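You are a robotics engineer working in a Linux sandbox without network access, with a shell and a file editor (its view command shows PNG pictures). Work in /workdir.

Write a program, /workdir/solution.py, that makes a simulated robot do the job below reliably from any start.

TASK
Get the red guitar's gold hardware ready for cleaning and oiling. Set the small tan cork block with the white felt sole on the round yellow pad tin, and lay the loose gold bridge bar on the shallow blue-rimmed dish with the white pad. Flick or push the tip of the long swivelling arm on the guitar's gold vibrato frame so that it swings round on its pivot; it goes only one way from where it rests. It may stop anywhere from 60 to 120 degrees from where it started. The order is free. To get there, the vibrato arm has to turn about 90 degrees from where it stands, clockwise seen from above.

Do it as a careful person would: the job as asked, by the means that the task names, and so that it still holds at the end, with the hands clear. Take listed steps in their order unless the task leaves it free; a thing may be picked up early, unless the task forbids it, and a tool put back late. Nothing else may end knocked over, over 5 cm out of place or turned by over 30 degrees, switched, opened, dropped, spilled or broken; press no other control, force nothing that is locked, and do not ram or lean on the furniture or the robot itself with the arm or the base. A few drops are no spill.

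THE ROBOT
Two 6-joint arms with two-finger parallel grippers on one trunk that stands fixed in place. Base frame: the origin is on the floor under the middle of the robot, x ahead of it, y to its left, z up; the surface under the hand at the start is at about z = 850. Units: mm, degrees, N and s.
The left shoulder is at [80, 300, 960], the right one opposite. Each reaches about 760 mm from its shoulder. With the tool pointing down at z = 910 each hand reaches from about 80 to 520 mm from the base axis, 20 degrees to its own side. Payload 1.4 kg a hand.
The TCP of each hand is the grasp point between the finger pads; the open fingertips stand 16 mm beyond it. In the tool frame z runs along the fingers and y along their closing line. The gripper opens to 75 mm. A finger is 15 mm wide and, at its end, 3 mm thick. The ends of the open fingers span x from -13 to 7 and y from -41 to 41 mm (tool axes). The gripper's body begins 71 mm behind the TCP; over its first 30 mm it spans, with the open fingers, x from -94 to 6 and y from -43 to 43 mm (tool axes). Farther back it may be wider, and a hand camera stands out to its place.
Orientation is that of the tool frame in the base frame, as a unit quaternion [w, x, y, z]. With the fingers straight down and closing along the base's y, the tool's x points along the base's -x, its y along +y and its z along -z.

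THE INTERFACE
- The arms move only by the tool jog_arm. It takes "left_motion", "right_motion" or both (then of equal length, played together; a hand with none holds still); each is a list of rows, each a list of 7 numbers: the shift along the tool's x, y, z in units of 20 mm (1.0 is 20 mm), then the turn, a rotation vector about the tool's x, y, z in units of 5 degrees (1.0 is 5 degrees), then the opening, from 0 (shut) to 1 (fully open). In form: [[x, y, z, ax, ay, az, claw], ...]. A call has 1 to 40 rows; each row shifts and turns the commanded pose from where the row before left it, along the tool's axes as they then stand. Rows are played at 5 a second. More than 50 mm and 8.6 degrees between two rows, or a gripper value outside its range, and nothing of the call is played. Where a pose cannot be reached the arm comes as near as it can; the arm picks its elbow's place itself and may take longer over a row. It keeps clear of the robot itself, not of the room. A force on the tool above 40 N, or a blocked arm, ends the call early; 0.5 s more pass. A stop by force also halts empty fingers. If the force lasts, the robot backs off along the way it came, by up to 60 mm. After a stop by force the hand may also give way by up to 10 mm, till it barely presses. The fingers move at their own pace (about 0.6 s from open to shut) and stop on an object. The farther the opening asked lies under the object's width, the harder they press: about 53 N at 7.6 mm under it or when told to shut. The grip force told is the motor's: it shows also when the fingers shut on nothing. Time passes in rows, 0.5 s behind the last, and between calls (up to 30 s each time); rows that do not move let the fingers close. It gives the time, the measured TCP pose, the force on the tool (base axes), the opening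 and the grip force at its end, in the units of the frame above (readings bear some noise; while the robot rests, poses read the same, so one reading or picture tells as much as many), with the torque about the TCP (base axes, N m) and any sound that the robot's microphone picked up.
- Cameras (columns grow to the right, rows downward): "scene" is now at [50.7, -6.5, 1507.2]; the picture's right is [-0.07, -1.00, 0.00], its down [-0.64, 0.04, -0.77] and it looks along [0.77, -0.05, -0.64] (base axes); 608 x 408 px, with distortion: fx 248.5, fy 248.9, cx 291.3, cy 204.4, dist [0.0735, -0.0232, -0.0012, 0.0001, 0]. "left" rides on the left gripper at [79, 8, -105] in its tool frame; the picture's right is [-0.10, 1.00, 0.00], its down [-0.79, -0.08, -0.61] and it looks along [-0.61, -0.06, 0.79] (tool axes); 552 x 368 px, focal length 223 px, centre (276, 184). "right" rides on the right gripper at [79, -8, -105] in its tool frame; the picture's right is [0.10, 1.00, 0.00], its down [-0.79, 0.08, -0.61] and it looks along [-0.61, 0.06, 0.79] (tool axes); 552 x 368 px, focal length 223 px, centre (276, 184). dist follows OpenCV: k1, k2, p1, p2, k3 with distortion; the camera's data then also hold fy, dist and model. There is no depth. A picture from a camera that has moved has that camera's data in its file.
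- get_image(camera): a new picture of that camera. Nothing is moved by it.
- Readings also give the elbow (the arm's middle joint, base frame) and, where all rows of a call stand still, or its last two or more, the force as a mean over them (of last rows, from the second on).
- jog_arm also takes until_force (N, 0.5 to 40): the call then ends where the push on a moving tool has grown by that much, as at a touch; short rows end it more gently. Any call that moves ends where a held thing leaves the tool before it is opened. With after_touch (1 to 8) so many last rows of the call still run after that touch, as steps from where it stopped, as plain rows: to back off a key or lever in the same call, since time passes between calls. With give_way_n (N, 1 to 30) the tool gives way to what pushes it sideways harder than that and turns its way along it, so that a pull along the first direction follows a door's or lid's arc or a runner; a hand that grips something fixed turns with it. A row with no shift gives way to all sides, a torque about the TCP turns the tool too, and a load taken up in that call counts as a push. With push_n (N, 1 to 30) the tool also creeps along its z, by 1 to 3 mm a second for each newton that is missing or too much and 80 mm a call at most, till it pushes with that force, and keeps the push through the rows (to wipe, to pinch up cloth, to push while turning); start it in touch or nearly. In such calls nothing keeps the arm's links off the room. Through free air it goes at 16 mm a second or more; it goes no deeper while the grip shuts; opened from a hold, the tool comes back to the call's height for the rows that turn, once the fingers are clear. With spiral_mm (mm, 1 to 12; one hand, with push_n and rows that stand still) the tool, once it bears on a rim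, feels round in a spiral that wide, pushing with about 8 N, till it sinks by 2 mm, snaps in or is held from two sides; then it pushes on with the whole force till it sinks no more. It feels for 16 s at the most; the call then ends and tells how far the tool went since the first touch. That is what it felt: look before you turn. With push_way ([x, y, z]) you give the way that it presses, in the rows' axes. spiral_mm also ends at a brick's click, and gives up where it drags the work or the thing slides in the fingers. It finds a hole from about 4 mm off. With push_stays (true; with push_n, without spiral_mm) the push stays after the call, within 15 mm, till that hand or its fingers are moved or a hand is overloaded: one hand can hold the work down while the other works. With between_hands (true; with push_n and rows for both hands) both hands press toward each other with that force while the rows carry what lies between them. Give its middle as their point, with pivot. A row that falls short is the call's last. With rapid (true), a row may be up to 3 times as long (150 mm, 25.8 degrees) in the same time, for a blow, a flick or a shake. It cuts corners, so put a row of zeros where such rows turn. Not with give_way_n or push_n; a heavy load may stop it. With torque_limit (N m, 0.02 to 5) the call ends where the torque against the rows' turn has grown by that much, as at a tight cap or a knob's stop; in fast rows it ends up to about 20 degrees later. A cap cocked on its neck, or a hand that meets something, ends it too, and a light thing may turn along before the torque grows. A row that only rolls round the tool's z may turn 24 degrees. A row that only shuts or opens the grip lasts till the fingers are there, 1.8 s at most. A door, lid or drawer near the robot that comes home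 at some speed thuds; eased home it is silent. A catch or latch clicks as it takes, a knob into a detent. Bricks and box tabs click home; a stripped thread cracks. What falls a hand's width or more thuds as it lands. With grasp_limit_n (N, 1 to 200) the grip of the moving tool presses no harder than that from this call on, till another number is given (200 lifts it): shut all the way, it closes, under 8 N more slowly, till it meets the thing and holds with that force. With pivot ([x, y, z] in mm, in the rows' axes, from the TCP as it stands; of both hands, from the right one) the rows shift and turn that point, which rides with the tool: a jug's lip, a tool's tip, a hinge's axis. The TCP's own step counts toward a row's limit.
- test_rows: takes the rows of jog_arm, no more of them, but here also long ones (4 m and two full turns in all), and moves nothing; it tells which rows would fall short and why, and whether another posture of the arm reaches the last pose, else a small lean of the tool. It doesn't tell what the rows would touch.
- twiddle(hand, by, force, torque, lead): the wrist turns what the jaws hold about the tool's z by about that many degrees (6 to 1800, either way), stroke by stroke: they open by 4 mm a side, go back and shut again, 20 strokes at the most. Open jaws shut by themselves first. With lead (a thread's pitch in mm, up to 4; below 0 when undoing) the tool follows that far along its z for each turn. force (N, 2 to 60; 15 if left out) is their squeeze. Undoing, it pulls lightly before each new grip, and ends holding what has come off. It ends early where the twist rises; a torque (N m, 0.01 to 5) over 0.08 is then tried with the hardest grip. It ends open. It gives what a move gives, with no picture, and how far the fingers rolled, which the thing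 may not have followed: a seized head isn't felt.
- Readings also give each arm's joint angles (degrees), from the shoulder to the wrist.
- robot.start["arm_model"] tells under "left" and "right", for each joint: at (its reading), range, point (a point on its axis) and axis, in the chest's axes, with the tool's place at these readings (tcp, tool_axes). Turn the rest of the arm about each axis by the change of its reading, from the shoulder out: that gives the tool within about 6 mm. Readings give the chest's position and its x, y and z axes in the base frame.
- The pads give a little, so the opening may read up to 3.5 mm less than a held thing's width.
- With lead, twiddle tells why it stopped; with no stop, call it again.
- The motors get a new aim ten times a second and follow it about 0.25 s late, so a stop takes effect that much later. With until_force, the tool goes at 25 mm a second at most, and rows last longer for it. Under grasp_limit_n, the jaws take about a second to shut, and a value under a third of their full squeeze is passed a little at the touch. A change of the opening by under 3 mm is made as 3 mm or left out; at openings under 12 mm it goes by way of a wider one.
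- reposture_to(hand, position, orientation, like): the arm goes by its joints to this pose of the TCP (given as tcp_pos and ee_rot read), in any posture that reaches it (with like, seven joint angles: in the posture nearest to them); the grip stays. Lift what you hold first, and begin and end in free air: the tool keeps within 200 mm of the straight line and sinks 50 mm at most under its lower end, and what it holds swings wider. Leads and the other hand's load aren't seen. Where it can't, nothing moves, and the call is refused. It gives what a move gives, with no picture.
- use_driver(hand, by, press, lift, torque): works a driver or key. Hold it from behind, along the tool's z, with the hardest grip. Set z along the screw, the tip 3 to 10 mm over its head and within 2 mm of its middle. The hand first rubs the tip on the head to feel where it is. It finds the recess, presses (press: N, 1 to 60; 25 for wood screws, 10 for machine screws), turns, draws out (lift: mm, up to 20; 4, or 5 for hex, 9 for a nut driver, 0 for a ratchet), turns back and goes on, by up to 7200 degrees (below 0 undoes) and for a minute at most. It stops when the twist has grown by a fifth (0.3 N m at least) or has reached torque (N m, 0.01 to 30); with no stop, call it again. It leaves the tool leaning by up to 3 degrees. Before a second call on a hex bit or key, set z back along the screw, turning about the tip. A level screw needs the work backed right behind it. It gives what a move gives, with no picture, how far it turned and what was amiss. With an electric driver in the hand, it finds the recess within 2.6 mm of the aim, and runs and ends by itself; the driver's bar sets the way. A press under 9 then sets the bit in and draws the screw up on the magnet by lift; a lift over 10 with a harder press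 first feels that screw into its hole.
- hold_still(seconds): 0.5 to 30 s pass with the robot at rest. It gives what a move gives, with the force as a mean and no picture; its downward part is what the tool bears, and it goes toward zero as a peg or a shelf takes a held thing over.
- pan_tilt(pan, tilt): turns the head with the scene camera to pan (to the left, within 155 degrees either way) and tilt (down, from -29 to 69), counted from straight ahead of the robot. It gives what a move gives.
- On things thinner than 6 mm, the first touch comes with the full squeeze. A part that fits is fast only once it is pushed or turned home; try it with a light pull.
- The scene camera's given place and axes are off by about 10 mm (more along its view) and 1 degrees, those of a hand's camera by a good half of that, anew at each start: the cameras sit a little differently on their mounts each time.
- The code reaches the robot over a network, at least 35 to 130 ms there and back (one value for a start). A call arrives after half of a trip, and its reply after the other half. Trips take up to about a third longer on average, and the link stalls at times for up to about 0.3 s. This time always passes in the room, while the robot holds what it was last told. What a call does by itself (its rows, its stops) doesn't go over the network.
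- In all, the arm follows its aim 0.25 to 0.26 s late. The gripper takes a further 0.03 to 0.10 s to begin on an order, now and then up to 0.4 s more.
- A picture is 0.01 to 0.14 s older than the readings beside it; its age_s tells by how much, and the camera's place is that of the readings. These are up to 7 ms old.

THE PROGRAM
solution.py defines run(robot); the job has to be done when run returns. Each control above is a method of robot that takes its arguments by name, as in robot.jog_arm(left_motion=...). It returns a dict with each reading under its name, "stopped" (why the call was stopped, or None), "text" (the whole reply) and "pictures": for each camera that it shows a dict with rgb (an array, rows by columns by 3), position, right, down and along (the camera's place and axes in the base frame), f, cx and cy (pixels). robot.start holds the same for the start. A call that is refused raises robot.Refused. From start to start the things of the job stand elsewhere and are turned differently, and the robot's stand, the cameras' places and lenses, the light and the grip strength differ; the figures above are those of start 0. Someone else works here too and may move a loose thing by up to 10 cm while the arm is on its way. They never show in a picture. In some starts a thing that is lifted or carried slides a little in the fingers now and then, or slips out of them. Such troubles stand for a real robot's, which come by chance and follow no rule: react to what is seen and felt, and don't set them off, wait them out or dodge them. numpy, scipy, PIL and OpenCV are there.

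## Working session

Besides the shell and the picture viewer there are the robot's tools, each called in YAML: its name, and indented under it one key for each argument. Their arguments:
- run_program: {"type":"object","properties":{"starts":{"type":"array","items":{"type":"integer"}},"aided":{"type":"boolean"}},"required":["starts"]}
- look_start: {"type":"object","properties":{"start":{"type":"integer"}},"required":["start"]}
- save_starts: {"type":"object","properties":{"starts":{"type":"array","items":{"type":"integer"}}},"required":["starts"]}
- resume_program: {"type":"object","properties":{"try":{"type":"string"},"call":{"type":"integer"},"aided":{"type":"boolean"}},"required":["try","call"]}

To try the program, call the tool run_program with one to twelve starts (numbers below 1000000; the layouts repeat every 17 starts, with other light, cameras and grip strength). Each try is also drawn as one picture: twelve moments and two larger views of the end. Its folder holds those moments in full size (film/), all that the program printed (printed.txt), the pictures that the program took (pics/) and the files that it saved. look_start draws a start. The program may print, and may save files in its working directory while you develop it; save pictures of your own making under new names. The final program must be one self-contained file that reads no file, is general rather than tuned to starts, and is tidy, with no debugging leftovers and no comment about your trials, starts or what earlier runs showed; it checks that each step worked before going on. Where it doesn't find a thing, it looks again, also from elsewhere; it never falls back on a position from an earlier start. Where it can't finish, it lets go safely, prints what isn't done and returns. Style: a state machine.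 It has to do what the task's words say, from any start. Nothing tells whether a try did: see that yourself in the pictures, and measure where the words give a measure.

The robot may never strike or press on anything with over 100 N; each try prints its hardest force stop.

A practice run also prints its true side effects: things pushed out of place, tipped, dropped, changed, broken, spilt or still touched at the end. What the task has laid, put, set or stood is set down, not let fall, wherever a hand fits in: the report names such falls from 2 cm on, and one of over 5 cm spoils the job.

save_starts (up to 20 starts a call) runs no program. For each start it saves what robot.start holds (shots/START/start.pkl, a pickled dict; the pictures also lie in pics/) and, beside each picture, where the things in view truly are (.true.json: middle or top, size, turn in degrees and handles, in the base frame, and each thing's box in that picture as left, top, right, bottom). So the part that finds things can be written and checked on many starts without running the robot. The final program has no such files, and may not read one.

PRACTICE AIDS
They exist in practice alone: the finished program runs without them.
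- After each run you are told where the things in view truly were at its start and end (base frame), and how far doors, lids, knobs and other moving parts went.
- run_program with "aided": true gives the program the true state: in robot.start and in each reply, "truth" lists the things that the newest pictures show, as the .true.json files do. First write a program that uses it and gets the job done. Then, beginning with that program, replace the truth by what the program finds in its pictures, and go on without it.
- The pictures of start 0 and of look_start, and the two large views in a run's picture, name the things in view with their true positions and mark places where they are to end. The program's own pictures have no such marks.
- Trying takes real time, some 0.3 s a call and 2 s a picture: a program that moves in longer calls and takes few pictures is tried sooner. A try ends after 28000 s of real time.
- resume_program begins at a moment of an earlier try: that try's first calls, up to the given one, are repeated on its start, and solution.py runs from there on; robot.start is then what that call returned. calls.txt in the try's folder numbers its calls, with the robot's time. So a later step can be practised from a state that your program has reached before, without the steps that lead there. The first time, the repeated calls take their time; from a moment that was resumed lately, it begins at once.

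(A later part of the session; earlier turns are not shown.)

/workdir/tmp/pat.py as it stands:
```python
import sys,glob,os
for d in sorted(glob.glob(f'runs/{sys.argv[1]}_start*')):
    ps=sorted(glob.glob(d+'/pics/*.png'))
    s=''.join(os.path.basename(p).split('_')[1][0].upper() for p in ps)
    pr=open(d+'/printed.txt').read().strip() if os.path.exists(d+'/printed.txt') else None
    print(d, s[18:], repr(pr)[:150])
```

run_program:
  starts: [300215,300233,300251,300269,300287,128049,131637,135228,138816,142405,411116,522222]

```text
start 300215: the program ran to its end; ended at 243 s after 156 calls; force stops 0; side effects: none; picture: runs/035_start300215/film.png
truly, at the start (base frame, mm): felt polishing block middle [462.0, -35.0, 864.0], turned 125.0 degrees; oil pad tin middle [533.0, -170.0, 856.0], turned -67.0 degrees; gold guitar bridge middle [467.0, 133.0, 857.0], turned -130.0 degrees; alcohol pad dish middle [443.0, 284.0, 856.0], turned -59.0 degrees; vibrato arm middle [813.0, 79.0, 942.0], turned to 0.0 degrees (shut 0.0, open 130.0); guitar pick middle [448.0, -350.0, 851.0], turned -90.0 degrees; gold control knob middle [598.0, 272.0, 857.0], turned -90.0 degrees; guitar pick middle [596.0, -221.0, 851.0], turned 40.0 degrees; gold control knob middle [620.0, 310.0, 857.0], turned -90.0 degrees; soldering block middle [620.0, -385.0, 859.0], turned -90.0 degrees; gold control knob middle [400.0, 30.0, 857.0], turned -90.0 degrees; guitar pick middle [692.0, -279.0, 853.0], turned 110.0 degrees; felt oil dauber middle [610.0, 530.0, 877.0], turned -55.0 degrees; tone link middle [747.0, 248.0, 905.0]; guitar pick middle [750.0, -297.0, 853.0], turned -15.0 degrees; neck tone pot middle [762.0, 277.0, 914.0], turned -118.0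 degrees
truly, at the end (base frame, mm): felt polishing block middle [529.0, -171.0, 875.0], turned 105.0 degrees; oil pad tin middle [533.0, -170.0, 856.0], turned -67.0 degrees; gold guitar bridge middle [441.0, 285.0, 868.0], turned -105.0 degrees; alcohol pad dish middle [443.0, 284.0, 856.0], turned -59.0 degrees; vibrato arm middle [823.0, 145.0, 942.0], turned to 83.4 degrees (shut 0.0, open 130.0); guitar pick middle [448.0, -350.0, 851.0], turned -90.0 degrees; soldering block middle [620.0, -385.0, 859.0], turned -90.0 degrees; felt oil dauber middle [610.0, 530.0, 877.0], turned -55.0 degrees; gold control knob middle [598.0, 272.0, 857.0], turned -90.0 degrees; gold control knob middle [635.0, 380.0, 857.0], turned -90.0 degrees; gold control knob middle [620.0, 310.0, 857.0], turned -90.0 degrees; guitar pick middle [596.0, -221.0, 851.0], turned 40.0 degrees; brass wool tip cleaner middle [650.0, -570.0, 863.0], turned -90.0 degrees; guitar pick middle [692.0, -279.0, 853.0], turned 110.0 degrees; gold control knob middle [400.0, 30.0, 857.0], turned -90.0 degrees; soldering iron middle [719.0, -470.0, 898.0], turned 180.0 degrees
truly, parts that move: vibrato arm turns from 0 (shut) to 130 (open) degrees: 0 at the start, 0 to 83.4 on the way, 83.4 at the end; bridge tone pot shaft turns from 0 (shut) to 300 (open) degrees: 205 at the start, 205 to 205 on the way, 205 at the end; bridge volume pot shaft turns from 0 (shut) to 300 (open) degrees: 260 at the start, 260 to 260 on the way, 260 at the end; vibrato rocker turns from -2 (shut) to 12 (open) degrees: -0 at the start, -0.8 to 0.4 on the way, 0.2 at the end

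start 300233: the program ran to its end; ended at 229 s after 158 calls; force stops 0; side effects: none; picture: runs/035_start300233/film.png
truly, at the start (base frame, mm): felt polishing block middle [425.0, -122.0, 864.0], turned -171.0 degrees; oil pad tin middle [526.0, -259.0, 856.0], turned 118.0 degrees; gold guitar bridge middle [462.0, -8.0, 857.0], turned 167.0 degrees; alcohol pad dish middle [459.0, 144.0, 856.0], turned 54.0 degrees; vibrato arm middle [813.0, -21.0, 942.0], turned to 0.0 degrees (shut 0.0, open 130.0); guitar pick middle [448.0, -450.0, 851.0], turned -90.0 degrees; guitar pick middle [596.0, -321.0, 851.0], turned 40.0 degrees; gold control knob middle [400.0, -70.0, 857.0], turned -90.0 degrees; gold control knob middle [598.0, 172.0, 857.0], turned -90.0 degrees; gold control knob middle [635.0, 280.0, 857.0], turned -90.0 degrees; gold control knob middle [620.0, 210.0, 857.0], turned -90.0 degrees; soldering block middle [620.0, -485.0, 859.0], turned -90.0 degrees; guitar pick middle [692.0, -379.0, 853.0], turned 110.0 degrees; guitar pick middle [750.0, -397.0, 853.0], turned -15.0 degrees; tone link middle [747.0, 148.0, 905.0]; neck tone pot middle [762.0, 177.0, 914.0], turned -118.0 degrees
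truly, at the end (base frame, mm): felt polishing block middle [527.0, -258.0, 875.0], turned 74.0 degrees; oil pad tin middle [526.0, -259.0, 856.0], turned 118.0 degrees; gold guitar bridge middle [458.0, 146.0, 868.0], turned 179.0 degrees; alcohol pad dish middle [459.0, 144.0, 856.0], turned 54.0 degrees; vibrato arm middle [822.0, 43.0, 942.0], turned to 80.7 degrees (shut 0.0, open 130.0); guitar pick middle [448.0, -450.0, 851.0], turned -90.0 degrees; felt oil dauber middle [610.0, 430.0, 877.0], turned -55.0 degrees; guitar pick middle [596.0, -321.0, 851.0], turned 40.0 degrees; soldering block middle [620.0, -485.0, 859.0], turned -90.0 degrees; gold control knob middle [635.0, 280.0, 857.0], turned -90.0 degrees; gold control knob middle [400.0, -70.0, 857.0], turned -90.0 degrees; gold control knob middle [620.0, 210.0, 857.0], turned -90.0 degrees; guitar pick middle [692.0, -379.0, 853.0], turned 110.0 degrees; gold control knob middle [598.0, 172.0, 857.0], turned -90.0 degrees; brass wool tip cleaner middle [650.0, -670.0, 863.0], turned -90.0 degrees; gauss meter middle [774.0, 515.0, 863.0], turned -78.0 degrees
truly, parts that move: vibrato arm turns from 0 (shut) to 130 (open) degrees: 0 at the start, 0 to 80.7 on the way, 80.7 at the end; neck tone pot shaft turns from 0 (shut) to 300 (open) degrees: 95 at the start, 95 to 95 on the way, 95 at the end; bridge tone pot shaft turns from 0 (shut) to 300 (open) degrees: 205 at the start, 205 to 205 on the way, 205 at the end; vibrato rocker turns from -2 (shut) to 12 (open) degrees: -0 at the start, -0 to 0.9 on the way, 0.2 at the end; bridge volume pot shaft turns from 0 (shut) to 300 (open) degrees: 260 at the start, 260 to 260 on the way, 260 at the end

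start 300251: the program ran to its end; ended at 234 s after 158 calls; force stops 0; side effects: none; picture: runs/035_start300251/film.png
truly, at the start (base frame, mm): felt polishing block middle [425.0, -29.0, 864.0], turned 17.0 degrees; oil pad tin middle [510.0, -151.0, 856.0], turned 39.0 degrees; gold guitar bridge middle [519.0, 146.0, 857.0], turned 154.0 degrees; alcohol pad dish middle [361.0, 236.0, 856.0], turned -13.0 degrees; vibrato arm middle [813.0, 79.0, 942.0], turned to 0.0 degrees (shut 0.0, open 130.0); guitar pick middle [448.0, -350.0, 851.0], turned -90.0 degrees; gold control knob middle [598.0, 272.0, 857.0], turned -90.0 degrees; guitar pick middle [596.0, -221.0, 851.0], turned 40.0 degrees; gold control knob middle [620.0, 310.0, 857.0], turned -90.0 degrees; soldering block middle [620.0, -385.0, 859.0], turned -90.0 degrees; gold control knob middle [635.0, 380.0, 857.0], turned -90.0 degrees; gold control knob middle [400.0, 30.0, 857.0], turned -90.0 degrees; guitar pick middle [692.0, -279.0, 853.0], turned 110.0 degrees; felt oil dauber middle [610.0, 530.0, 877.0], turned -55.0 degrees; guitar pick middle [750.0, -297.0, 853.0], turned -15.0 degrees; tone link middle [747.0, 248.0, 905.0]
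truly, at the end (base frame, mm): felt polishing block middle [505.0, -151.0, 875.0], turned 14.0 degrees; oil pad tin middle [510.0, -151.0, 856.0], turned 39.0 degrees; gold guitar bridge middle [366.0, 236.0, 868.0], turned 180.0 degrees; alcohol pad dish middle [362.0, 236.0, 856.0], turned -13.0 degrees; vibrato arm middle [822.0, 144.0, 942.0], turned to 81.8 degrees (shut 0.0, open 130.0); guitar pick middle [448.0, -350.0, 851.0], turned -90.0 degrees; soldering block middle [620.0, -385.0, 859.0], turned -90.0 degrees; felt oil dauber middle [610.0, 530.0, 877.0], turned -55.0 degrees; gold control knob middle [598.0, 272.0, 857.0], turned -90.0 degrees; gold control knob middle [635.0, 380.0, 857.0], turned -90.0 degrees; gold control knob middle [620.0, 310.0, 857.0], turned -90.0 degrees; guitar pick middle [596.0, -221.0, 851.0], turned 40.0 degrees; brass wool tip cleaner middle [650.0, -570.0, 863.0], turned -90.0 degrees; guitar pick middle [692.0, -279.0, 853.0], turned 110.0 degrees; gold control knob middle [400.0, 30.0, 857.0], turned -90.0 degrees; soldering iron middle [719.0, -470.0, 898.0], turned 180.0 degrees
truly, parts that move: vibrato arm turns from 0 (shut) to 130 (open) degrees: 0 at the start, 0 to 81.8 on the way, 81.8 at the end; bridge tone pot shaft turns from 0 (shut) to 300 (open) degrees: 205 at the start, 205 to 205 on the way, 205 at the end; bridge volume pot shaft turns from 0 (shut) to 300 (open) degrees: 260 at the start, 260 to 260 on the way, 260 at the end; vibrato rocker turns from -2 (shut) to 12 (open) degrees: -0 at the start, -0.1 to 0.9 on the way, 0.2 at the end; neck tone pot shaft turns from 0 (shut) to 300 (open) degrees: 95 at the start, 95 to 95 on the way, 95 at the end

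start 300269: the program ran to its end; ended at 189 s after 136 calls; force stops 0; side effects: none; picture: runs/035_start300269/film.png
truly, at the start (base frame, mm): felt polishing block middle [540.0, 106.0, 864.0], turned 92.0 degrees; oil pad tin middle [458.0, -89.0, 856.0], turned -154.0 degrees; gold guitar bridge middle [432.0, 303.0, 857.0], turned -131.0 degrees; alcohol pad dish middle [445.0, 413.0, 856.0], turned 144.0 degrees; vibrato arm middle [813.0, 179.0, 942.0], turned to 0.0 degrees (shut 0.0, open 130.0); guitar pick middle [448.0, -250.0, 851.0], turned -90.0 degrees; gold control knob middle [400.0, 130.0, 857.0], turned -90.0 degrees; soldering block middle [620.0, -285.0, 859.0], turned -90.0 degrees; guitar pick middle [596.0, -121.0, 851.0], turned 40.0 degrees; brass wool tip cleaner middle [650.0, -470.0, 863.0], turned -90.0 degrees; guitar pick middle [692.0, -179.0, 853.0], turned 110.0 degrees; soldering iron middle [719.0, -370.0, 898.0], turned 180.0 degrees; tone link middle [747.0, 348.0, 905.0]; iron stand middle [745.0, -370.0, 878.0], turned -90.0 degrees; copper earth claw middle [595.0, -605.0, 854.0], turned -65.0 degrees; guitar pick middle [750.0, -197.0, 853.0], turned -15.0 degrees
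truly, at the end (base frame, mm): felt polishing block middle [460.0, -89.0, 875.0], turned 46.0 degrees; oil pad tin middle [458.0, -89.0, 856.0], turned -154.0 degrees; gold guitar bridge middle [445.0, 413.0, 868.0], turned -120.0 degrees; alcohol pad dish middle [445.0, 413.0, 856.0], turned 144.0 degrees; vibrato arm middle [825.0, 246.0, 942.0], turned to 85.1 degrees (shut 0.0, open 130.0); guitar pick middle [448.0, -250.0, 851.0], turned -90.0 degrees; gold control knob middle [598.0, 372.0, 857.0], turned -90.0 degrees; gold control knob middle [620.0, 410.0, 857.0], turned -90.0 degrees; gold control knob middle [400.0, 130.0, 857.0], turned -90.0 degrees; gold control knob middle [635.0, 480.0, 857.0], turned -90.0 degrees; soldering block middle [620.0, -285.0, 859.0], turned -90.0 degrees; brass wool tip cleaner middle [650.0, -470.0, 863.0], turned -90.0 degrees; copper earth claw middle [595.0, -605.0, 854.0], turned -65.0 degrees; felt oil dauber middle [610.0, 630.0, 877.0], turned -55.0 degrees; copper earth claw middle [655.0, -600.0, 854.0], turned 70.0 degrees; copper earth claw middle [625.0, -660.0, 854.0], turned -140.0 degrees
truly, parts that move: vibrato arm turns from 0 (shut) to 130 (open) degrees: 0 at the start, 0 to 85.1 on the way, 85.1 at the end; vibrato rocker turns from -2 (shut) to 12 (open) degrees: -0 at the start, -0.1 to 0.4 on the way, 0.2 at the end; bridge volume pot shaft turns from 0 (shut) to 300 (open) degrees: 260 at the start, 260 to 260 on the way, 260 at the end; bridge tone pot shaft turns from 0 (shut) to 300 (open) degrees: 205 at the start, 205 to 205 on the way, 205 at the end; neck tone pot shaft turns from 0 (shut) to 300 (open) degrees: 95 at the start, 95 to 95 on the way, 95 at the end

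start 300287: the program ran to its end; ended at 171 s after 120 calls; force stops 0; side effects: none; picture: runs/035_start300287/film.png
truly, at the start (base frame, mm): felt polishing block middle [496.0, -88.0, 864.0], turned -9.0 degrees; oil pad tin middle [461.0, -291.0, 856.0], turned 159.0 degrees; gold guitar bridge middle [422.0, 109.0, 857.0], turned -39.0 degrees; alcohol pad dish middle [495.0, 333.0, 856.0], turned -110.0 degrees; vibrato arm middle [813.0, 79.0, 942.0], turned to 0.0 degrees (shut 0.0, open 130.0); guitar pick middle [448.0, -350.0, 851.0], turned -90.0 degrees; gold control knob middle [598.0, 272.0, 857.0], turned -90.0 degrees; guitar pick middle [596.0, -221.0, 851.0], turned 40.0 degrees; gold control knob middle [620.0, 310.0, 857.0], turned -90.0 degrees; soldering block middle [620.0, -385.0, 859.0], turned -90.0 degrees; gold control knob middle [400.0, 30.0, 857.0], turned -90.0 degrees; guitar pick middle [692.0, -279.0, 853.0], turned 110.0 degrees; felt oil dauber middle [610.0, 530.0, 877.0], turned -55.0 degrees; tone link middle [747.0, 248.0, 905.0]; guitar pick middle [750.0, -297.0, 853.0], turned -15.0 degrees; neck tone pot middle [762.0, 277.0, 914.0], turned -118.0 degrees
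truly, at the end (base frame, mm): felt polishing block middle [460.0, -291.0, 875.0], turned -30.0 degrees; oil pad tin middle [461.0, -291.0, 856.0], turned 159.0 degrees; gold guitar bridge middle [495.0, 334.0, 868.0], turned -31.0 degrees; alcohol pad dish middle [495.0, 333.0, 856.0], turned -110.0 degrees; vibrato arm middle [823.0, 144.0, 942.0], turned to 83.0 degrees (shut 0.0, open 130.0); guitar pick middle [448.0, -350.0, 851.0], turned -90.0 degrees; felt oil dauber middle [610.0, 530.0, 877.0], turned -55.0 degrees; soldering block middle [620.0, -385.0, 859.0], turned -90.0 degrees; gold control knob middle [598.0, 272.0, 857.0], turned -90.0 degrees; gold control knob middle [635.0, 380.0, 857.0], turned -90.0 degrees; gold control knob middle [620.0, 310.0, 857.0], turned -90.0 degrees; guitar pick middle [596.0, -221.0, 851.0], turned 40.0 degrees; brass wool tip cleaner middle [650.0, -570.0, 863.0], turned -90.0 degrees; guitar pick middle [692.0, -279.0, 853.0], turned 110.0 degrees; gold control knob middle [400.0, 30.0, 857.0], turned -90.0 degrees; soldering iron middle [719.0, -470.0, 898.0], turned 180.0 degrees
truly, parts that move: vibrato arm turns from 0 (shut) to 130 (open) degrees: 0 at the start, 0 to 83 on the way, 83 at the end; bridge tone pot shaft turns from 0 (shut) to 300 (open) degrees: 205 at the start, 205 to 205 on the way, 205 at the end; bridge volume pot shaft turns from 0 (shut) to 300 (open) degrees: 260 at the start, 260 to 260 on the way, 260 at the end; vibrato rocker turns from -2 (shut) to 12 (open) degrees: -0 at the start, -0.1 to 0.7 on the way, 0.2 at the end

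start 128049: the program ran to its end; ended at 211 s after 144 calls; force stops 0; side effects: none; picture: runs/035_start128049/film.png
truly, at the start (base frame, mm): felt polishing block middle [531.0, -282.0, 864.0], turned 121.0 degrees; oil pad tin middle [381.0, -215.0, 856.0], turned 147.0 degrees; gold guitar bridge middle [498.0, 28.0, 857.0], turned -170.0 degrees; alcohol pad dish middle [377.0, 145.0, 856.0], turned 8.0 degrees; vibrato arm middle [813.0, -21.0, 942.0], turned to 0.0 degrees (shut 0.0, open 130.0); guitar pick middle [448.0, -450.0, 851.0], turned -90.0 degrees; gold control knob middle [598.0, 172.0, 857.0], turned -90.0 degrees; gold control knob middle [635.0, 280.0, 857.0], turned -90.0 degrees; gold control knob middle [620.0, 210.0, 857.0], turned -90.0 degrees; soldering block middle [620.0, -485.0, 859.0], turned -90.0 degrees; brass wool tip cleaner middle [650.0, -670.0, 863.0], turned -90.0 degrees; guitar pick middle [596.0, -321.0, 851.0], turned 40.0 degrees; gold control knob middle [400.0, -70.0, 857.0], turned -90.0 degrees; copper earth claw middle [595.0, -805.0, 854.0], turned -65.0 degrees; tone link middle [747.0, 148.0, 905.0]; neck tone pot middle [762.0, 177.0, 914.0], turned -118.0 degrees
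truly, at the end (base frame, mm): felt polishing block middle [380.0, -215.0, 875.0], turned 134.0 degrees; oil pad tin middle [381.0, -215.0, 856.0], turned 147.0 degrees; gold guitar bridge middle [381.0, 147.0, 868.0], turned -164.0 degrees; alcohol pad dish middle [378.0, 145.0, 856.0], turned 8.0 degrees; vibrato arm middle [823.0, 44.0, 942.0], turned to 82.5 degrees (shut 0.0, open 130.0); guitar pick middle [448.0, -450.0, 851.0], turned -90.0 degrees; felt oil dauber middle [610.0, 430.0, 877.0], turned -55.0 degrees; guitar pick middle [596.0, -321.0, 851.0], turned 40.0 degrees; soldering block middle [620.0, -485.0, 859.0], turned -90.0 degrees; gold control knob middle [635.0, 280.0, 857.0], turned -90.0 degrees; gold control knob middle [400.0, -70.0, 857.0], turned -90.0 degrees; gold control knob middle [620.0, 210.0, 857.0], turned -90.0 degrees; guitar pick middle [692.0, -379.0, 853.0], turned 110.0 degrees; gold control knob middle [598.0, 172.0, 857.0], turned -90.0 degrees; brass wool tip cleaner middle [650.0, -670.0, 863.0], turned -90.0 degrees; guitar pick middle [750.0, -397.0, 853.0], turned -15.0 degrees
truly, parts that move: vibrato arm turns from 0 (shut) to 130 (open) degrees: 0 at the start, 0 to 82.5 on the way, 82.5 at the end; meter key slides from 0 (shut) to 2 (open) mm: -0 at the start, -0 to -0 on the way, -0 at the end; neck tone pot shaft turns from 0 (shut) to 300 (open) degrees: 95 at the start, 95 to 95 on the way, 95 at the end; bridge tone pot shaft turns from 0 (shut) to 300 (open) degrees: 205 at the start, 205 to 205 on the way, 205 at the end; vibrato rocker turns from -2 (shut) to 12 (open) degrees: -0 at the start, -0 to 0.2 on the way, 0.2 at the end; bridge volume pot shaft turns from 0 (shut) to 300 (open) degrees: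 260 at the start, 260 to 260 on the way, 260 at the end

start 131637: the program ran to its end; ended at 223 s after 152 calls; force stops 0; side effects: none; picture: runs/035_start131637/film.png
truly, at the start (base frame, mm): felt polishing block middle [524.0, -245.0, 864.0], turned -139.0 degrees; oil pad tin middle [463.0, -385.0, 856.0], turned -152.0 degrees; gold guitar bridge middle [435.0, 26.0, 857.0], turned -121.0 degrees; alcohol pad dish middle [473.0, 212.0, 856.0], turned 31.0 degrees; vibrato arm middle [813.0, -21.0, 942.0], turned to 0.0 degrees (shut 0.0, open 130.0); guitar pick middle [448.0, -450.0, 851.0], turned -90.0 degrees; guitar pick middle [596.0, -321.0, 851.0], turned 40.0 degrees; gold control knob middle [400.0, -70.0, 857.0], turned -90.0 degrees; gold control knob middle [598.0, 172.0, 857.0], turned -90.0 degrees; gold control knob middle [635.0, 280.0, 857.0], turned -90.0 degrees; gold control knob middle [620.0, 210.0, 857.0], turned -90.0 degrees; soldering block middle [620.0, -485.0, 859.0], turned -90.0 degrees; tone link middle [747.0, 148.0, 905.0]; neck tone pot middle [762.0, 177.0, 914.0], turned -118.0 degrees; meter key middle [742.0, 508.0, 875.0], slid to -0.0 (shut 0.0, open 2.0); gauss meter middle [774.0, 515.0, 863.0], turned -78.0 degrees
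truly, at the end (base frame, mm): felt polishing block middle [463.0, -388.0, 875.0], turned -165.0 degrees; oil pad tin middle [463.0, -385.0, 856.0], turned -152.0 degrees; gold guitar bridge middle [469.0, 212.0, 868.0], turned -106.0 degrees; alcohol pad dish middle [467.0, 213.0, 856.0], turned 31.0 degrees; vibrato arm middle [821.0, 43.0, 942.0], turned to 79.7 degrees (shut 0.0, open 130.0); guitar pick middle [448.0, -450.0, 851.0], turned -90.0 degrees; felt oil dauber middle [610.0, 430.0, 877.0], turned -55.0 degrees; guitar pick middle [596.0, -321.0, 851.0], turned 40.0 degrees; soldering block middle [620.0, -485.0, 859.0], turned -90.0 degrees; gold control knob middle [635.0, 280.0, 857.0], turned -90.0 degrees; gold control knob middle [400.0, -70.0, 857.0], turned -90.0 degrees; gold control knob middle [620.0, 210.0, 857.0], turned -90.0 degrees; guitar pick middle [692.0, -379.0, 853.0], turned 110.0 degrees; gold control knob middle [598.0, 172.0, 857.0], turned -90.0 degrees; brass wool tip cleaner middle [650.0, -670.0, 863.0], turned -90.0 degrees; guitar pick middle [750.0, -397.0, 853.0], turned -15.0 degrees
truly, parts that move: vibrato arm turns from 0 (shut) to 130 (open) degrees: 0 at the start, 0 to 79.7 on the way, 79.7 at the end; meter key slides from 0 (shut) to 2 (open) mm: -0 at the start, -0 to -0 on the way, -0 at the end; neck tone pot shaft turns from 0 (shut) to 300 (open) degrees: 95 at the start, 95 to 95 on the way, 95 at the end; bridge tone pot shaft turns from 0 (shut) to 300 (open) degrees: 205 at the start, 205 to 205 on the way, 205 at the end; vibrato rocker turns from -2 (shut) to 12 (open) degrees: -0 at the start, -0 to 0.4 on the way, 0.2 at the end; bridge volume pot shaft turns from 0 (shut) to 300 (open) degrees: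 260 at the start, 260 to 260 on the way, 260 at the end

start 135228: the program ran to its end; ended at 213 s after 138 calls; force stops 0; side effects: none; picture: runs/035_start135228/film.png
truly, at the start (base frame, mm): felt polishing block middle [469.0, -177.0, 864.0], turned 114.0 degrees; oil pad tin middle [412.0, -376.0, 856.0], turned -42.0 degrees; gold guitar bridge middle [503.0, 19.0, 857.0], turned -39.0 degrees; alcohol pad dish middle [502.0, 186.0, 856.0], turned -82.0 degrees; vibrato arm middle [813.0, -21.0, 942.0], turned to 0.0 degrees (shut 0.0, open 130.0); guitar pick middle [448.0, -450.0, 851.0], turned -90.0 degrees; guitar pick middle [596.0, -321.0, 851.0], turned 40.0 degrees; gold control knob middle [400.0, -70.0, 857.0], turned -90.0 degrees; gold control knob middle [635.0, 280.0, 857.0], turned -90.0 degrees; gold control knob middle [598.0, 172.0, 857.0], turned -90.0 degrees; gold control knob middle [620.0, 210.0, 857.0], turned -90.0 degrees; felt oil dauber middle [610.0, 430.0, 877.0], turned -55.0 degrees; soldering block middle [620.0, -485.0, 859.0], turned -90.0 degrees; tone link middle [747.0, 148.0, 905.0]; neck tone pot middle [762.0, 177.0, 914.0], turned -118.0 degrees; meter key middle [742.0, 508.0, 875.0], slid to -0.0 (shut 0.0, open 2.0)
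truly, at the end (base frame, mm): felt polishing block middle [412.0, -377.0, 875.0], turned 91.0 degrees; oil pad tin middle [412.0, -376.0, 856.0], turned -42.0 degrees; gold guitar bridge middle [500.0, 186.0, 868.0], turned -16.0 degrees; alcohol pad dish middle [502.0, 186.0, 856.0], turned -82.0 degrees; vibrato arm middle [820.0, 41.0, 942.0], turned to 77.8 degrees (shut 0.0, open 130.0); guitar pick middle [448.0, -450.0, 851.0], turned -90.0 degrees; felt oil dauber middle [610.0, 430.0, 877.0], turned -55.0 degrees; guitar pick middle [596.0, -321.0, 851.0], turned 40.0 degrees; soldering block middle [620.0, -485.0, 859.0], turned -90.0 degrees; gold control knob middle [635.0, 280.0, 857.0], turned -90.0 degrees; gold control knob middle [400.0, -70.0, 857.0], turned -90.0 degrees; gold control knob middle [620.0, 210.0, 857.0], turned -90.0 degrees; guitar pick middle [692.0, -379.0, 853.0], turned 110.0 degrees; gold control knob middle [598.0, 172.0, 857.0], turned -90.0 degrees; brass wool tip cleaner middle [650.0, -670.0, 863.0], turned -90.0 degrees; guitar pick middle [750.0, -397.0, 853.0], turned -15.0 degrees
truly, parts that move: vibrato arm turns from 0 (shut) to 130 (open) degrees: 0 at the start, 0 to 77.8 on the way, 77.8 at the end; meter key slides from 0 (shut) to 2 (open) mm: -0 at the start, -0 to -0 on the way, -0 at the end; neck tone pot shaft turns from 0 (shut) to 300 (open) degrees: 95 at the start, 95 to 95 on the way, 95 at the end; bridge tone pot shaft turns from 0 (shut) to 300 (open) degrees: 205 at the start, 205 to 205 on the way, 205 at the end; vibrato rocker turns from -2 (shut) to 12 (open) degrees: -0 at the start, -0.2 to 0.2 on the way, 0.2 at the end; bridge volume pot shaft turns from 0 (shut) to 300 (open) degrees: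 260 at the start, 260 to 260 on the way, 260 at the end

start 138816: the program ran to its end; ended at 186 s after 131 calls; force stops 0; side effects: none; picture: runs/035_start138816/film.png
truly, at the start (base frame, mm): felt polishing block middle [510.0, -154.0, 864.0], turned 50.0 degrees; oil pad tin middle [427.0, -270.0, 856.0], turned -66.0 degrees; gold guitar bridge middle [537.0, 20.0, 857.0], turned 126.0 degrees; alcohol pad dish middle [457.0, 222.0, 856.0], turned -27.0 degrees; vibrato arm middle [813.0, 79.0, 942.0], turned to 0.0 degrees (shut 0.0, open 130.0); guitar pick middle [448.0, -350.0, 851.0], turned -90.0 degrees; gold control knob middle [598.0, 272.0, 857.0], turned -90.0 degrees; guitar pick middle [596.0, -221.0, 851.0], turned 40.0 degrees; gold control knob middle [620.0, 310.0, 857.0], turned -90.0 degrees; soldering block middle [620.0, -385.0, 859.0], turned -90.0 degrees; gold control knob middle [635.0, 380.0, 857.0], turned -90.0 degrees; gold control knob middle [400.0, 30.0, 857.0], turned -90.0 degrees; guitar pick middle [692.0, -279.0, 853.0], turned 110.0 degrees; felt oil dauber middle [610.0, 530.0, 877.0], turned -55.0 degrees; tone link middle [747.0, 248.0, 905.0]; guitar pick middle [750.0, -297.0, 853.0], turned -15.0 degrees
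truly, at the end (base frame, mm): felt polishing block middle [425.0, -272.0, 875.0], turned 30.0 degrees; oil pad tin middle [427.0, -270.0, 856.0], turned -66.0 degrees; gold guitar bridge middle [456.0, 224.0, 868.0], turned 164.0 degrees; alcohol pad dish middle [457.0, 222.0, 856.0], turned -27.0 degrees; vibrato arm middle [822.0, 143.0, 942.0], turned to 81.2 degrees (shut 0.0, open 130.0); guitar pick middle [448.0, -350.0, 851.0], turned -90.0 degrees; soldering block middle [620.0, -385.0, 859.0], turned -90.0 degrees; felt oil dauber middle [610.0, 530.0, 877.0], turned -55.0 degrees; gold control knob middle [598.0, 272.0, 857.0], turned -90.0 degrees; gold control knob middle [635.0, 380.0, 857.0], turned -90.0 degrees; gold control knob middle [620.0, 310.0, 857.0], turned -90.0 degrees; guitar pick middle [596.0, -221.0, 851.0], turned 40.0 degrees; brass wool tip cleaner middle [650.0, -570.0, 863.0], turned -90.0 degrees; guitar pick middle [692.0, -279.0, 853.0], turned 110.0 degrees; gold control knob middle [400.0, 30.0, 857.0], turned -90.0 degrees; soldering iron middle [719.0, -470.0, 898.0], turned 180.0 degrees
truly, parts that move: vibrato arm turns from 0 (shut) to 130 (open) degrees: 0 at the start, 0 to 81.2 on the way, 81.2 at the end; bridge tone pot shaft turns from 0 (shut) to 300 (open) degrees: 205 at the start, 205 to 205 on the way, 205 at the end; bridge volume pot shaft turns from 0 (shut) to 300 (open) degrees: 260 at the start, 260 to 260 on the way, 260 at the end; vibrato rocker turns from -2 (shut) to 12 (open) degrees: -0 at the start, -0.1 to 0.5 on the way, 0.2 at the end

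start 142405: the program ran to its end; ended at 207 s after 141 calls; force stops 0; side effects: none; picture: runs/035_start142405/film.png
truly, at the start (base frame, mm): felt polishing block middle [425.0, -122.0, 864.0], turned -171.0 degrees; oil pad tin middle [526.0, -259.0, 856.0], turned 118.0 degrees; gold guitar bridge middle [462.0, -8.0, 857.0], turned 167.0 degrees; alcohol pad dish middle [459.0, 144.0, 856.0], turned 54.0 degrees; vibrato arm middle [813.0, -21.0, 942.0], turned to 0.0 degrees (shut 0.0, open 130.0); guitar pick middle [448.0, -450.0, 851.0], turned -90.0 degrees; guitar pick middle [596.0, -321.0, 851.0], turned 40.0 degrees; gold control knob middle [400.0, -70.0, 857.0], turned -90.0 degrees; gold control knob middle [635.0, 280.0, 857.0], turned -90.0 degrees; gold control knob middle [598.0, 172.0, 857.0], turned -90.0 degrees; gold control knob middle [620.0, 210.0, 857.0], turned -90.0 degrees; felt oil dauber middle [610.0, 430.0, 877.0], turned -55.0 degrees; soldering block middle [620.0, -485.0, 859.0], turned -90.0 degrees; guitar pick middle [692.0, -379.0, 853.0], turned 110.0 degrees; guitar pick middle [750.0, -397.0, 853.0], turned -15.0 degrees; tone link middle [747.0, 148.0, 905.0]
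truly, at the end (base frame, mm): felt polishing block middle [531.0, -259.0, 875.0], turned 75.0 degrees; oil pad tin middle [526.0, -259.0, 856.0], turned 118.0 degrees; gold guitar bridge middle [457.0, 145.0, 868.0], turned 180.0 degrees; alcohol pad dish middle [459.0, 144.0, 856.0], turned 54.0 degrees; vibrato arm middle [820.0, 42.0, 942.0], turned to 78.7 degrees (shut 0.0, open 130.0); guitar pick middle [448.0, -450.0, 851.0], turned -90.0 degrees; felt oil dauber middle [610.0, 430.0, 877.0], turned -55.0 degrees; guitar pick middle [596.0, -321.0, 851.0], turned 40.0 degrees; soldering block middle [620.0, -485.0, 859.0], turned -90.0 degrees; gold control knob middle [635.0, 280.0, 857.0], turned -90.0 degrees; gold control knob middle [400.0, -70.0, 857.0], turned -90.0 degrees; gold control knob middle [620.0, 210.0, 857.0], turned -90.0 degrees; guitar pick middle [692.0, -379.0, 853.0], turned 110.0 degrees; gold control knob middle [598.0, 172.0, 857.0], turned -90.0 degrees; brass wool tip cleaner middle [650.0, -670.0, 863.0], turned -90.0 degrees; meter key middle [742.0, 508.0, 875.0], slid to -0.0 (shut 0.0, open 2.0)
truly, parts that move: vibrato arm turns from 0 (shut) to 130 (open) degrees: 0 at the start, 0 to 78.7 on the way, 78.7 at the end; meter key slides from 0 (shut) to 2 (open) mm: -0 at the start, -0 to -0 on the way, -0 at the end; neck tone pot shaft turns from 0 (shut) to 300 (open) degrees: 95 at the start, 95 to 95 on the way, 95 at the end; bridge tone pot shaft turns from 0 (shut) to 300 (open) degrees: 205 at the start, 205 to 205 on the way, 205 at the end; vibrato rocker turns from -2 (shut) to 12 (open) degrees: -0 at the start, -0 to 0.3 on the way, 0.2 at the end; bridge volume pot shaft turns from 0 (shut) to 300 (open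) degrees: 260 at the start, 260 to 260 on the way, 260 at the end

start 411116: the program ran to its end; ended at 213 s after 142 calls; force stops 0; side effects: none; picture: runs/035_start411116/film.png
truly, at the start (base frame, mm): felt polishing block middle [531.0, -282.0, 864.0], turned 121.0 degrees; oil pad tin middle [381.0, -215.0, 856.0], turned 147.0 degrees; gold guitar bridge middle [498.0, 28.0, 857.0], turned -170.0 degrees; alcohol pad dish middle [377.0, 145.0, 856.0], turned 8.0 degrees; vibrato arm middle [813.0, -21.0, 942.0], turned to 0.0 degrees (shut 0.0, open 130.0); guitar pick middle [448.0, -450.0, 851.0], turned -90.0 degrees; gold control knob middle [598.0, 172.0, 857.0], turned -90.0 degrees; gold control knob middle [635.0, 280.0, 857.0], turned -90.0 degrees; gold control knob middle [620.0, 210.0, 857.0], turned -90.0 degrees; soldering block middle [620.0, -485.0, 859.0], turned -90.0 degrees; brass wool tip cleaner middle [650.0, -670.0, 863.0], turned -90.0 degrees; guitar pick middle [596.0, -321.0, 851.0], turned 40.0 degrees; gold control knob middle [400.0, -70.0, 857.0], turned -90.0 degrees; copper earth claw middle [595.0, -805.0, 854.0], turned -65.0 degrees; tone link middle [747.0, 148.0, 905.0]; neck tone pot middle [762.0, 177.0, 914.0], turned -118.0 degrees
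truly, at the end (base frame, mm): felt polishing block middle [377.0, -215.0, 875.0], turned 135.0 degrees; oil pad tin middle [381.0, -215.0, 856.0], turned 147.0 degrees; gold guitar bridge middle [380.0, 146.0, 868.0], turned -166.0 degrees; alcohol pad dish middle [377.0, 145.0, 856.0], turned 8.0 degrees; vibrato arm middle [822.0, 43.0, 942.0], turned to 80.8 degrees (shut 0.0, open 130.0); guitar pick middle [448.0, -450.0, 851.0], turned -90.0 degrees; felt oil dauber middle [610.0, 430.0, 877.0], turned -55.0 degrees; guitar pick middle [596.0, -321.0, 851.0], turned 40.0 degrees; soldering block middle [620.0, -485.0, 859.0], turned -90.0 degrees; gold control knob middle [635.0, 280.0, 857.0], turned -90.0 degrees; gold control knob middle [400.0, -70.0, 857.0], turned -90.0 degrees; gold control knob middle [620.0, 210.0, 857.0], turned -90.0 degrees; guitar pick middle [692.0, -379.0, 853.0], turned 110.0 degrees; gold control knob middle [598.0, 172.0, 857.0], turned -90.0 degrees; brass wool tip cleaner middle [650.0, -670.0, 863.0], turned -90.0 degrees; guitar pick middle [750.0, -397.0, 853.0], turned -15.0 degrees
truly, parts that move: vibrato arm turns from 0 (shut) to 130 (open) degrees: 0 at the start, 0 to 80.8 on the way, 80.8 at the end; neck tone pot shaft turns from 0 (shut) to 300 (open) degrees: 95 at the start, 95 to 95 on the way, 95 at the end; bridge tone pot shaft turns from 0 (shut) to 300 (open) degrees: 205 at the start, 205 to 205 on the way, 205 at the end; vibrato rocker turns from -2 (shut) to 12 (open) degrees: -0 at the start, -0 to 0.2 on the way, 0.2 at the end; bridge volume pot shaft turns from 0 (shut) to 300 (open) degrees: 260 at the start, 260 to 260 on the way, 260 at the end

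start 522222: the program ran to its end; ended at 191 s after 127 calls; force stops 0; side effects: none; picture: runs/035_start522222/film.png
truly, at the start (base frame, mm): felt polishing block middle [496.0, -88.0, 864.0], turned -9.0 degrees; oil pad tin middle [461.0, -291.0, 856.0], turned 159.0 degrees; gold guitar bridge middle [422.0, 109.0, 857.0], turned -39.0 degrees; alcohol pad dish middle [495.0, 333.0, 856.0], turned -110.0 degrees; vibrato arm middle [813.0, 79.0, 942.0], turned to 0.0 degrees (shut 0.0, open 130.0); guitar pick middle [448.0, -350.0, 851.0], turned -90.0 degrees; gold control knob middle [598.0, 272.0, 857.0], turned -90.0 degrees; guitar pick middle [596.0, -221.0, 851.0], turned 40.0 degrees; gold control knob middle [620.0, 310.0, 857.0], turned -90.0 degrees; soldering block middle [620.0, -385.0, 859.0], turned -90.0 degrees; gold control knob middle [400.0, 30.0, 857.0], turned -90.0 degrees; guitar pick middle [692.0, -279.0, 853.0], turned 110.0 degrees; felt oil dauber middle [610.0, 530.0, 877.0], turned -55.0 degrees; tone link middle [747.0, 248.0, 905.0]; guitar pick middle [750.0, -297.0, 853.0], turned -15.0 degrees; neck tone pot middle [762.0, 277.0, 914.0], turned -118.0 degrees
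truly, at the end (base frame, mm): felt polishing block middle [457.0, -290.0, 875.0], turned -30.0 degrees; oil pad tin middle [461.0, -291.0, 856.0], turned 159.0 degrees; gold guitar bridge middle [493.0, 337.0, 868.0], turned -30.0 degrees; alcohol pad dish middle [495.0, 333.0, 856.0], turned -110.0 degrees; vibrato arm middle [823.0, 144.0, 942.0], turned to 82.7 degrees (shut 0.0, open 130.0); guitar pick middle [448.0, -350.0, 851.0], turned -90.0 degrees; felt oil dauber middle [610.0, 530.0, 877.0], turned -55.0 degrees; soldering block middle [620.0, -385.0, 859.0], turned -90.0 degrees; gold control knob middle [598.0, 272.0, 857.0], turned -90.0 degrees; gold control knob middle [635.0, 380.0, 857.0], turned -90.0 degrees; gold control knob middle [620.0, 310.0, 857.0], turned -90.0 degrees; guitar pick middle [596.0, -221.0, 851.0], turned 40.0 degrees; brass wool tip cleaner middle [650.0, -570.0, 863.0], turned -90.0 degrees; guitar pick middle [692.0, -279.0, 853.0], turned 110.0 degrees; gold control knob middle [400.0, 30.0, 857.0], turned -90.0 degrees; soldering iron middle [719.0, -470.0, 898.0], turned 180.0 degrees
truly, parts that move: vibrato arm turns from 0 (shut) to 130 (open) degrees: 0 at the start, 0 to 82.7 on the way, 82.7 at the end; bridge tone pot shaft turns from 0 (shut) to 300 (open) degrees: 205 at the start, 205 to 205 on the way, 205 at the end; bridge volume pot shaft turns from 0 (shut) to 300 (open) degrees: 260 at the start, 260 to 260 on the way, 260 at the end; vibrato rocker turns from -2 (shut) to 12 (open) degrees: -0 at the start, -0.2 to 0.4 on the way, 0.2 at the end
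```

```bash
cd /workdir; python3 tmp/pat.py 035; ls runs/034_start300107 runs/034_start300107/film; cat tmp/sheet2.py; sed -n 1,5p runs/034_start300107/calls.txt | cut -c1-300
```

```text
runs/035_start128049 SRRRRSLLLLSLLLSRRRS ''
runs/035_start131637 SRRRRSLLLLSLLLLSLLLSRRRS ''
runs/035_start135228 SRRRRSLLLLSLLLSRRRS ''
runs/035_start138816 SLLLLSLLLLLSRRRS ''
runs/035_start142405 SRRRRSLLLLSLLLSRRRS ''
runs/035_start300215 SLLLLSLLLSRRRS ''
runs/035_start300233 SRRRRSLLLLSLLLLLLSRRRS ''
runs/035_start300251 SLLLLSLLLLLSLLLSRRRS ''
runs/035_start300269 SLLLLSLLLSLLLS ''
runs/035_start300287 SLLLLSLLLSRRRS ''
runs/035_start411116 SRRRRSLLLLSLLLSRRRRS ''
runs/035_start522222 SLLLLSLLLSRRRS ''
runs/034_start300107:
calls.txt
film
film.png
pics
printed.txt
solution.py

runs/034_start300107/film:
00_0s.png
01_20s.png
02_38s.png
03_60s.png
04_83s.png
05_101s.png
06_121s.png
07_136s.png
08_166s.png
09_189s.png
10_212s.png
11_235s.png
import sys,glob,os
from PIL import Image,ImageDraw
d,first,last,out=sys.argv[1],int(sys.argv[2]),int(sys.argv[3]),sys.argv[4]
fs=[f for f in sorted(glob.glob(d+'/pics/*.png')) if first<=int(os.path.basename(f)[:3])<=last]
W,H=(552,368) if len(sys.argv)<6 else (414,276); n=int(sys.argv[5]) if len(sys.argv)>5 else 3
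S=Image.new('RGB',(W*n,H*((len(fs)+n-1)//n)))
for i,f in enumerate(fs):
    im=Image.open(f).convert('RGB')
    if 'scene' in f: im=im.crop((130,130,480,363))
    im=im.resize((W,H),Image.LANCZOS); ImageDraw.Draw(im).text((4,4),os.path.basename(f),fill=(255,255,0))
    S.paste(im,((i%n)*W,(i//n)*H))
S.save(out)
1 1.0 s jog_arm
2 2.0 s jog_arm
3 3.4 s jog_arm
4 4.9 s jog_arm
5 6.5 s jog_arm
```

View /workdir/runs/035_start131637/film.png

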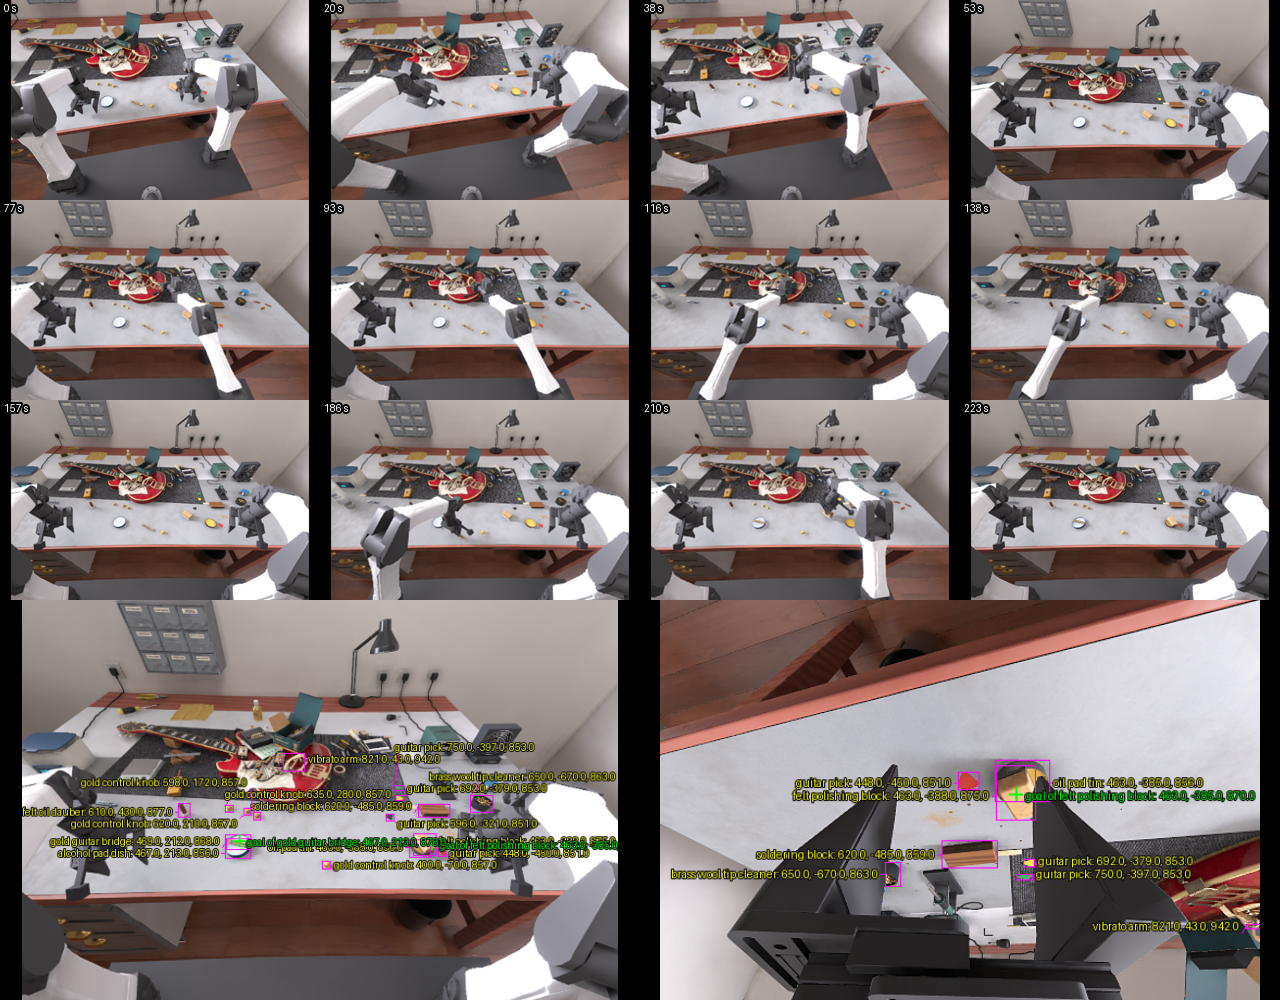

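```bash
cd /workdir; for r in 034_start300089 034_start300107 034_start300125 035_start300251 035_start131637; do echo $r; ls runs/$r/pics/*.png | sed 's#.*/##' | tail -n +19 | tr '\n' ' '; echo; done
```

```text
034_start300089
045_scene.png 048_right.png 050_right.png 093_right.png 096_right.png 099_scene.png 101_left.png 104_left.png 130_left.png 132_left.png 135_scene.png 137_left.png 139_left.png 154_scene.png 156_left.png 158_left.png 166_left.png 176_scene.png 178_right.png 180_right.png 182_right.png 185_right.png 194_right.png 205_scene.png 
034_start300107
045_scene.png 048_right.png 050_right.png 097_right.png 099_right.png 103_scene.png 105_left.png 108_left.png 123_left.png 125_left.png 129_scene.png 131_left.png 134_left.png 147_scene.png 149_left.png 152_left.png 158_left.png 167_scene.png 169_right.png 171_right.png 179_right.png 187_scene.png 
034_start300125
045_scene.png 048_right.png 050_right.png 080_right.png 082_right.png 086_scene.png 088_left.png 091_left.png 108_left.png 110_left.png 114_scene.png 116_right.png 121_right.png 136_scene.png 138_left.png 142_left.png 148_left.png 157_scene.png 159_right.png 161_right.png 167_right.png 177_scene.png 
035_start300251
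045_scene.png 048_left.png 050_left.png 117_left.png 119_left.png 123_scene.png 125_left.png 129_left.png 134_left.png 136_left.png 139_left.png 142_scene.png 144_left.png 146_left.png 153_left.png 165_scene.png 167_right.png 169_right.png 176_right.png 185_scene.png 
035_start131637
045_scene.png 048_right.png 050_right.png 080_right.png 082_right.png 086_scene.png 088_left.png 091_left.png 118_left.png 120_left.png 124_scene.png 126_left.png 128_left.png 131_left.png 133_left.png 136_scene.png 138_left.png 140_left.png 146_left.png 155_scene.png 157_right.png 159_right.png 168_right.png 178_scene.png 
```

```bash
cd /workdir; python3 tmp/sheet2.py runs/034_start300089 135 205 tmp/a.png 4; python3 tmp/sheet2.py runs/034_start300107 129 167 tmp/b.png 4; python3 tmp/sheet2.py runs/034_start300125 114 157 tmp/c.png 4; python3 tmp/sheet2.py runs/035_start300251 123 165 tmp/d.png 4;  python3 tmp/sheet2.py runs/035_start131637 124 155 tmp/e.png 4
```

```text
(no output)
```

View /workdir/tmp/a.png

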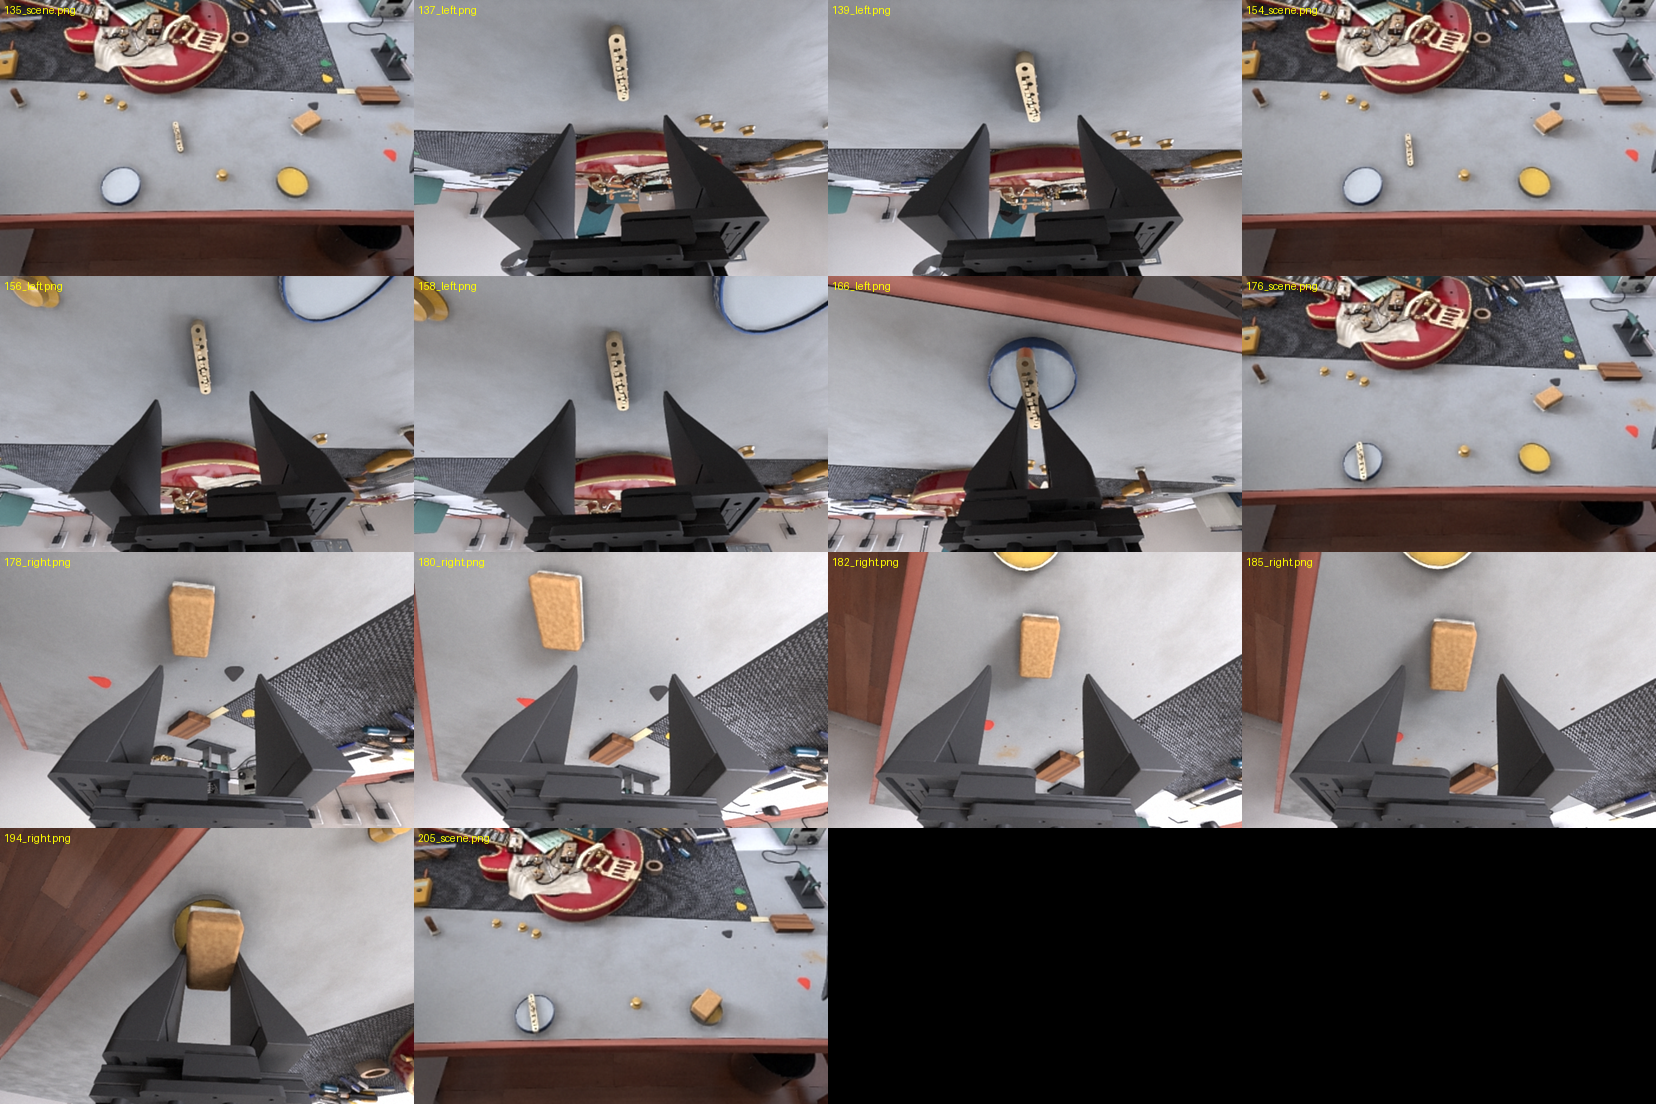

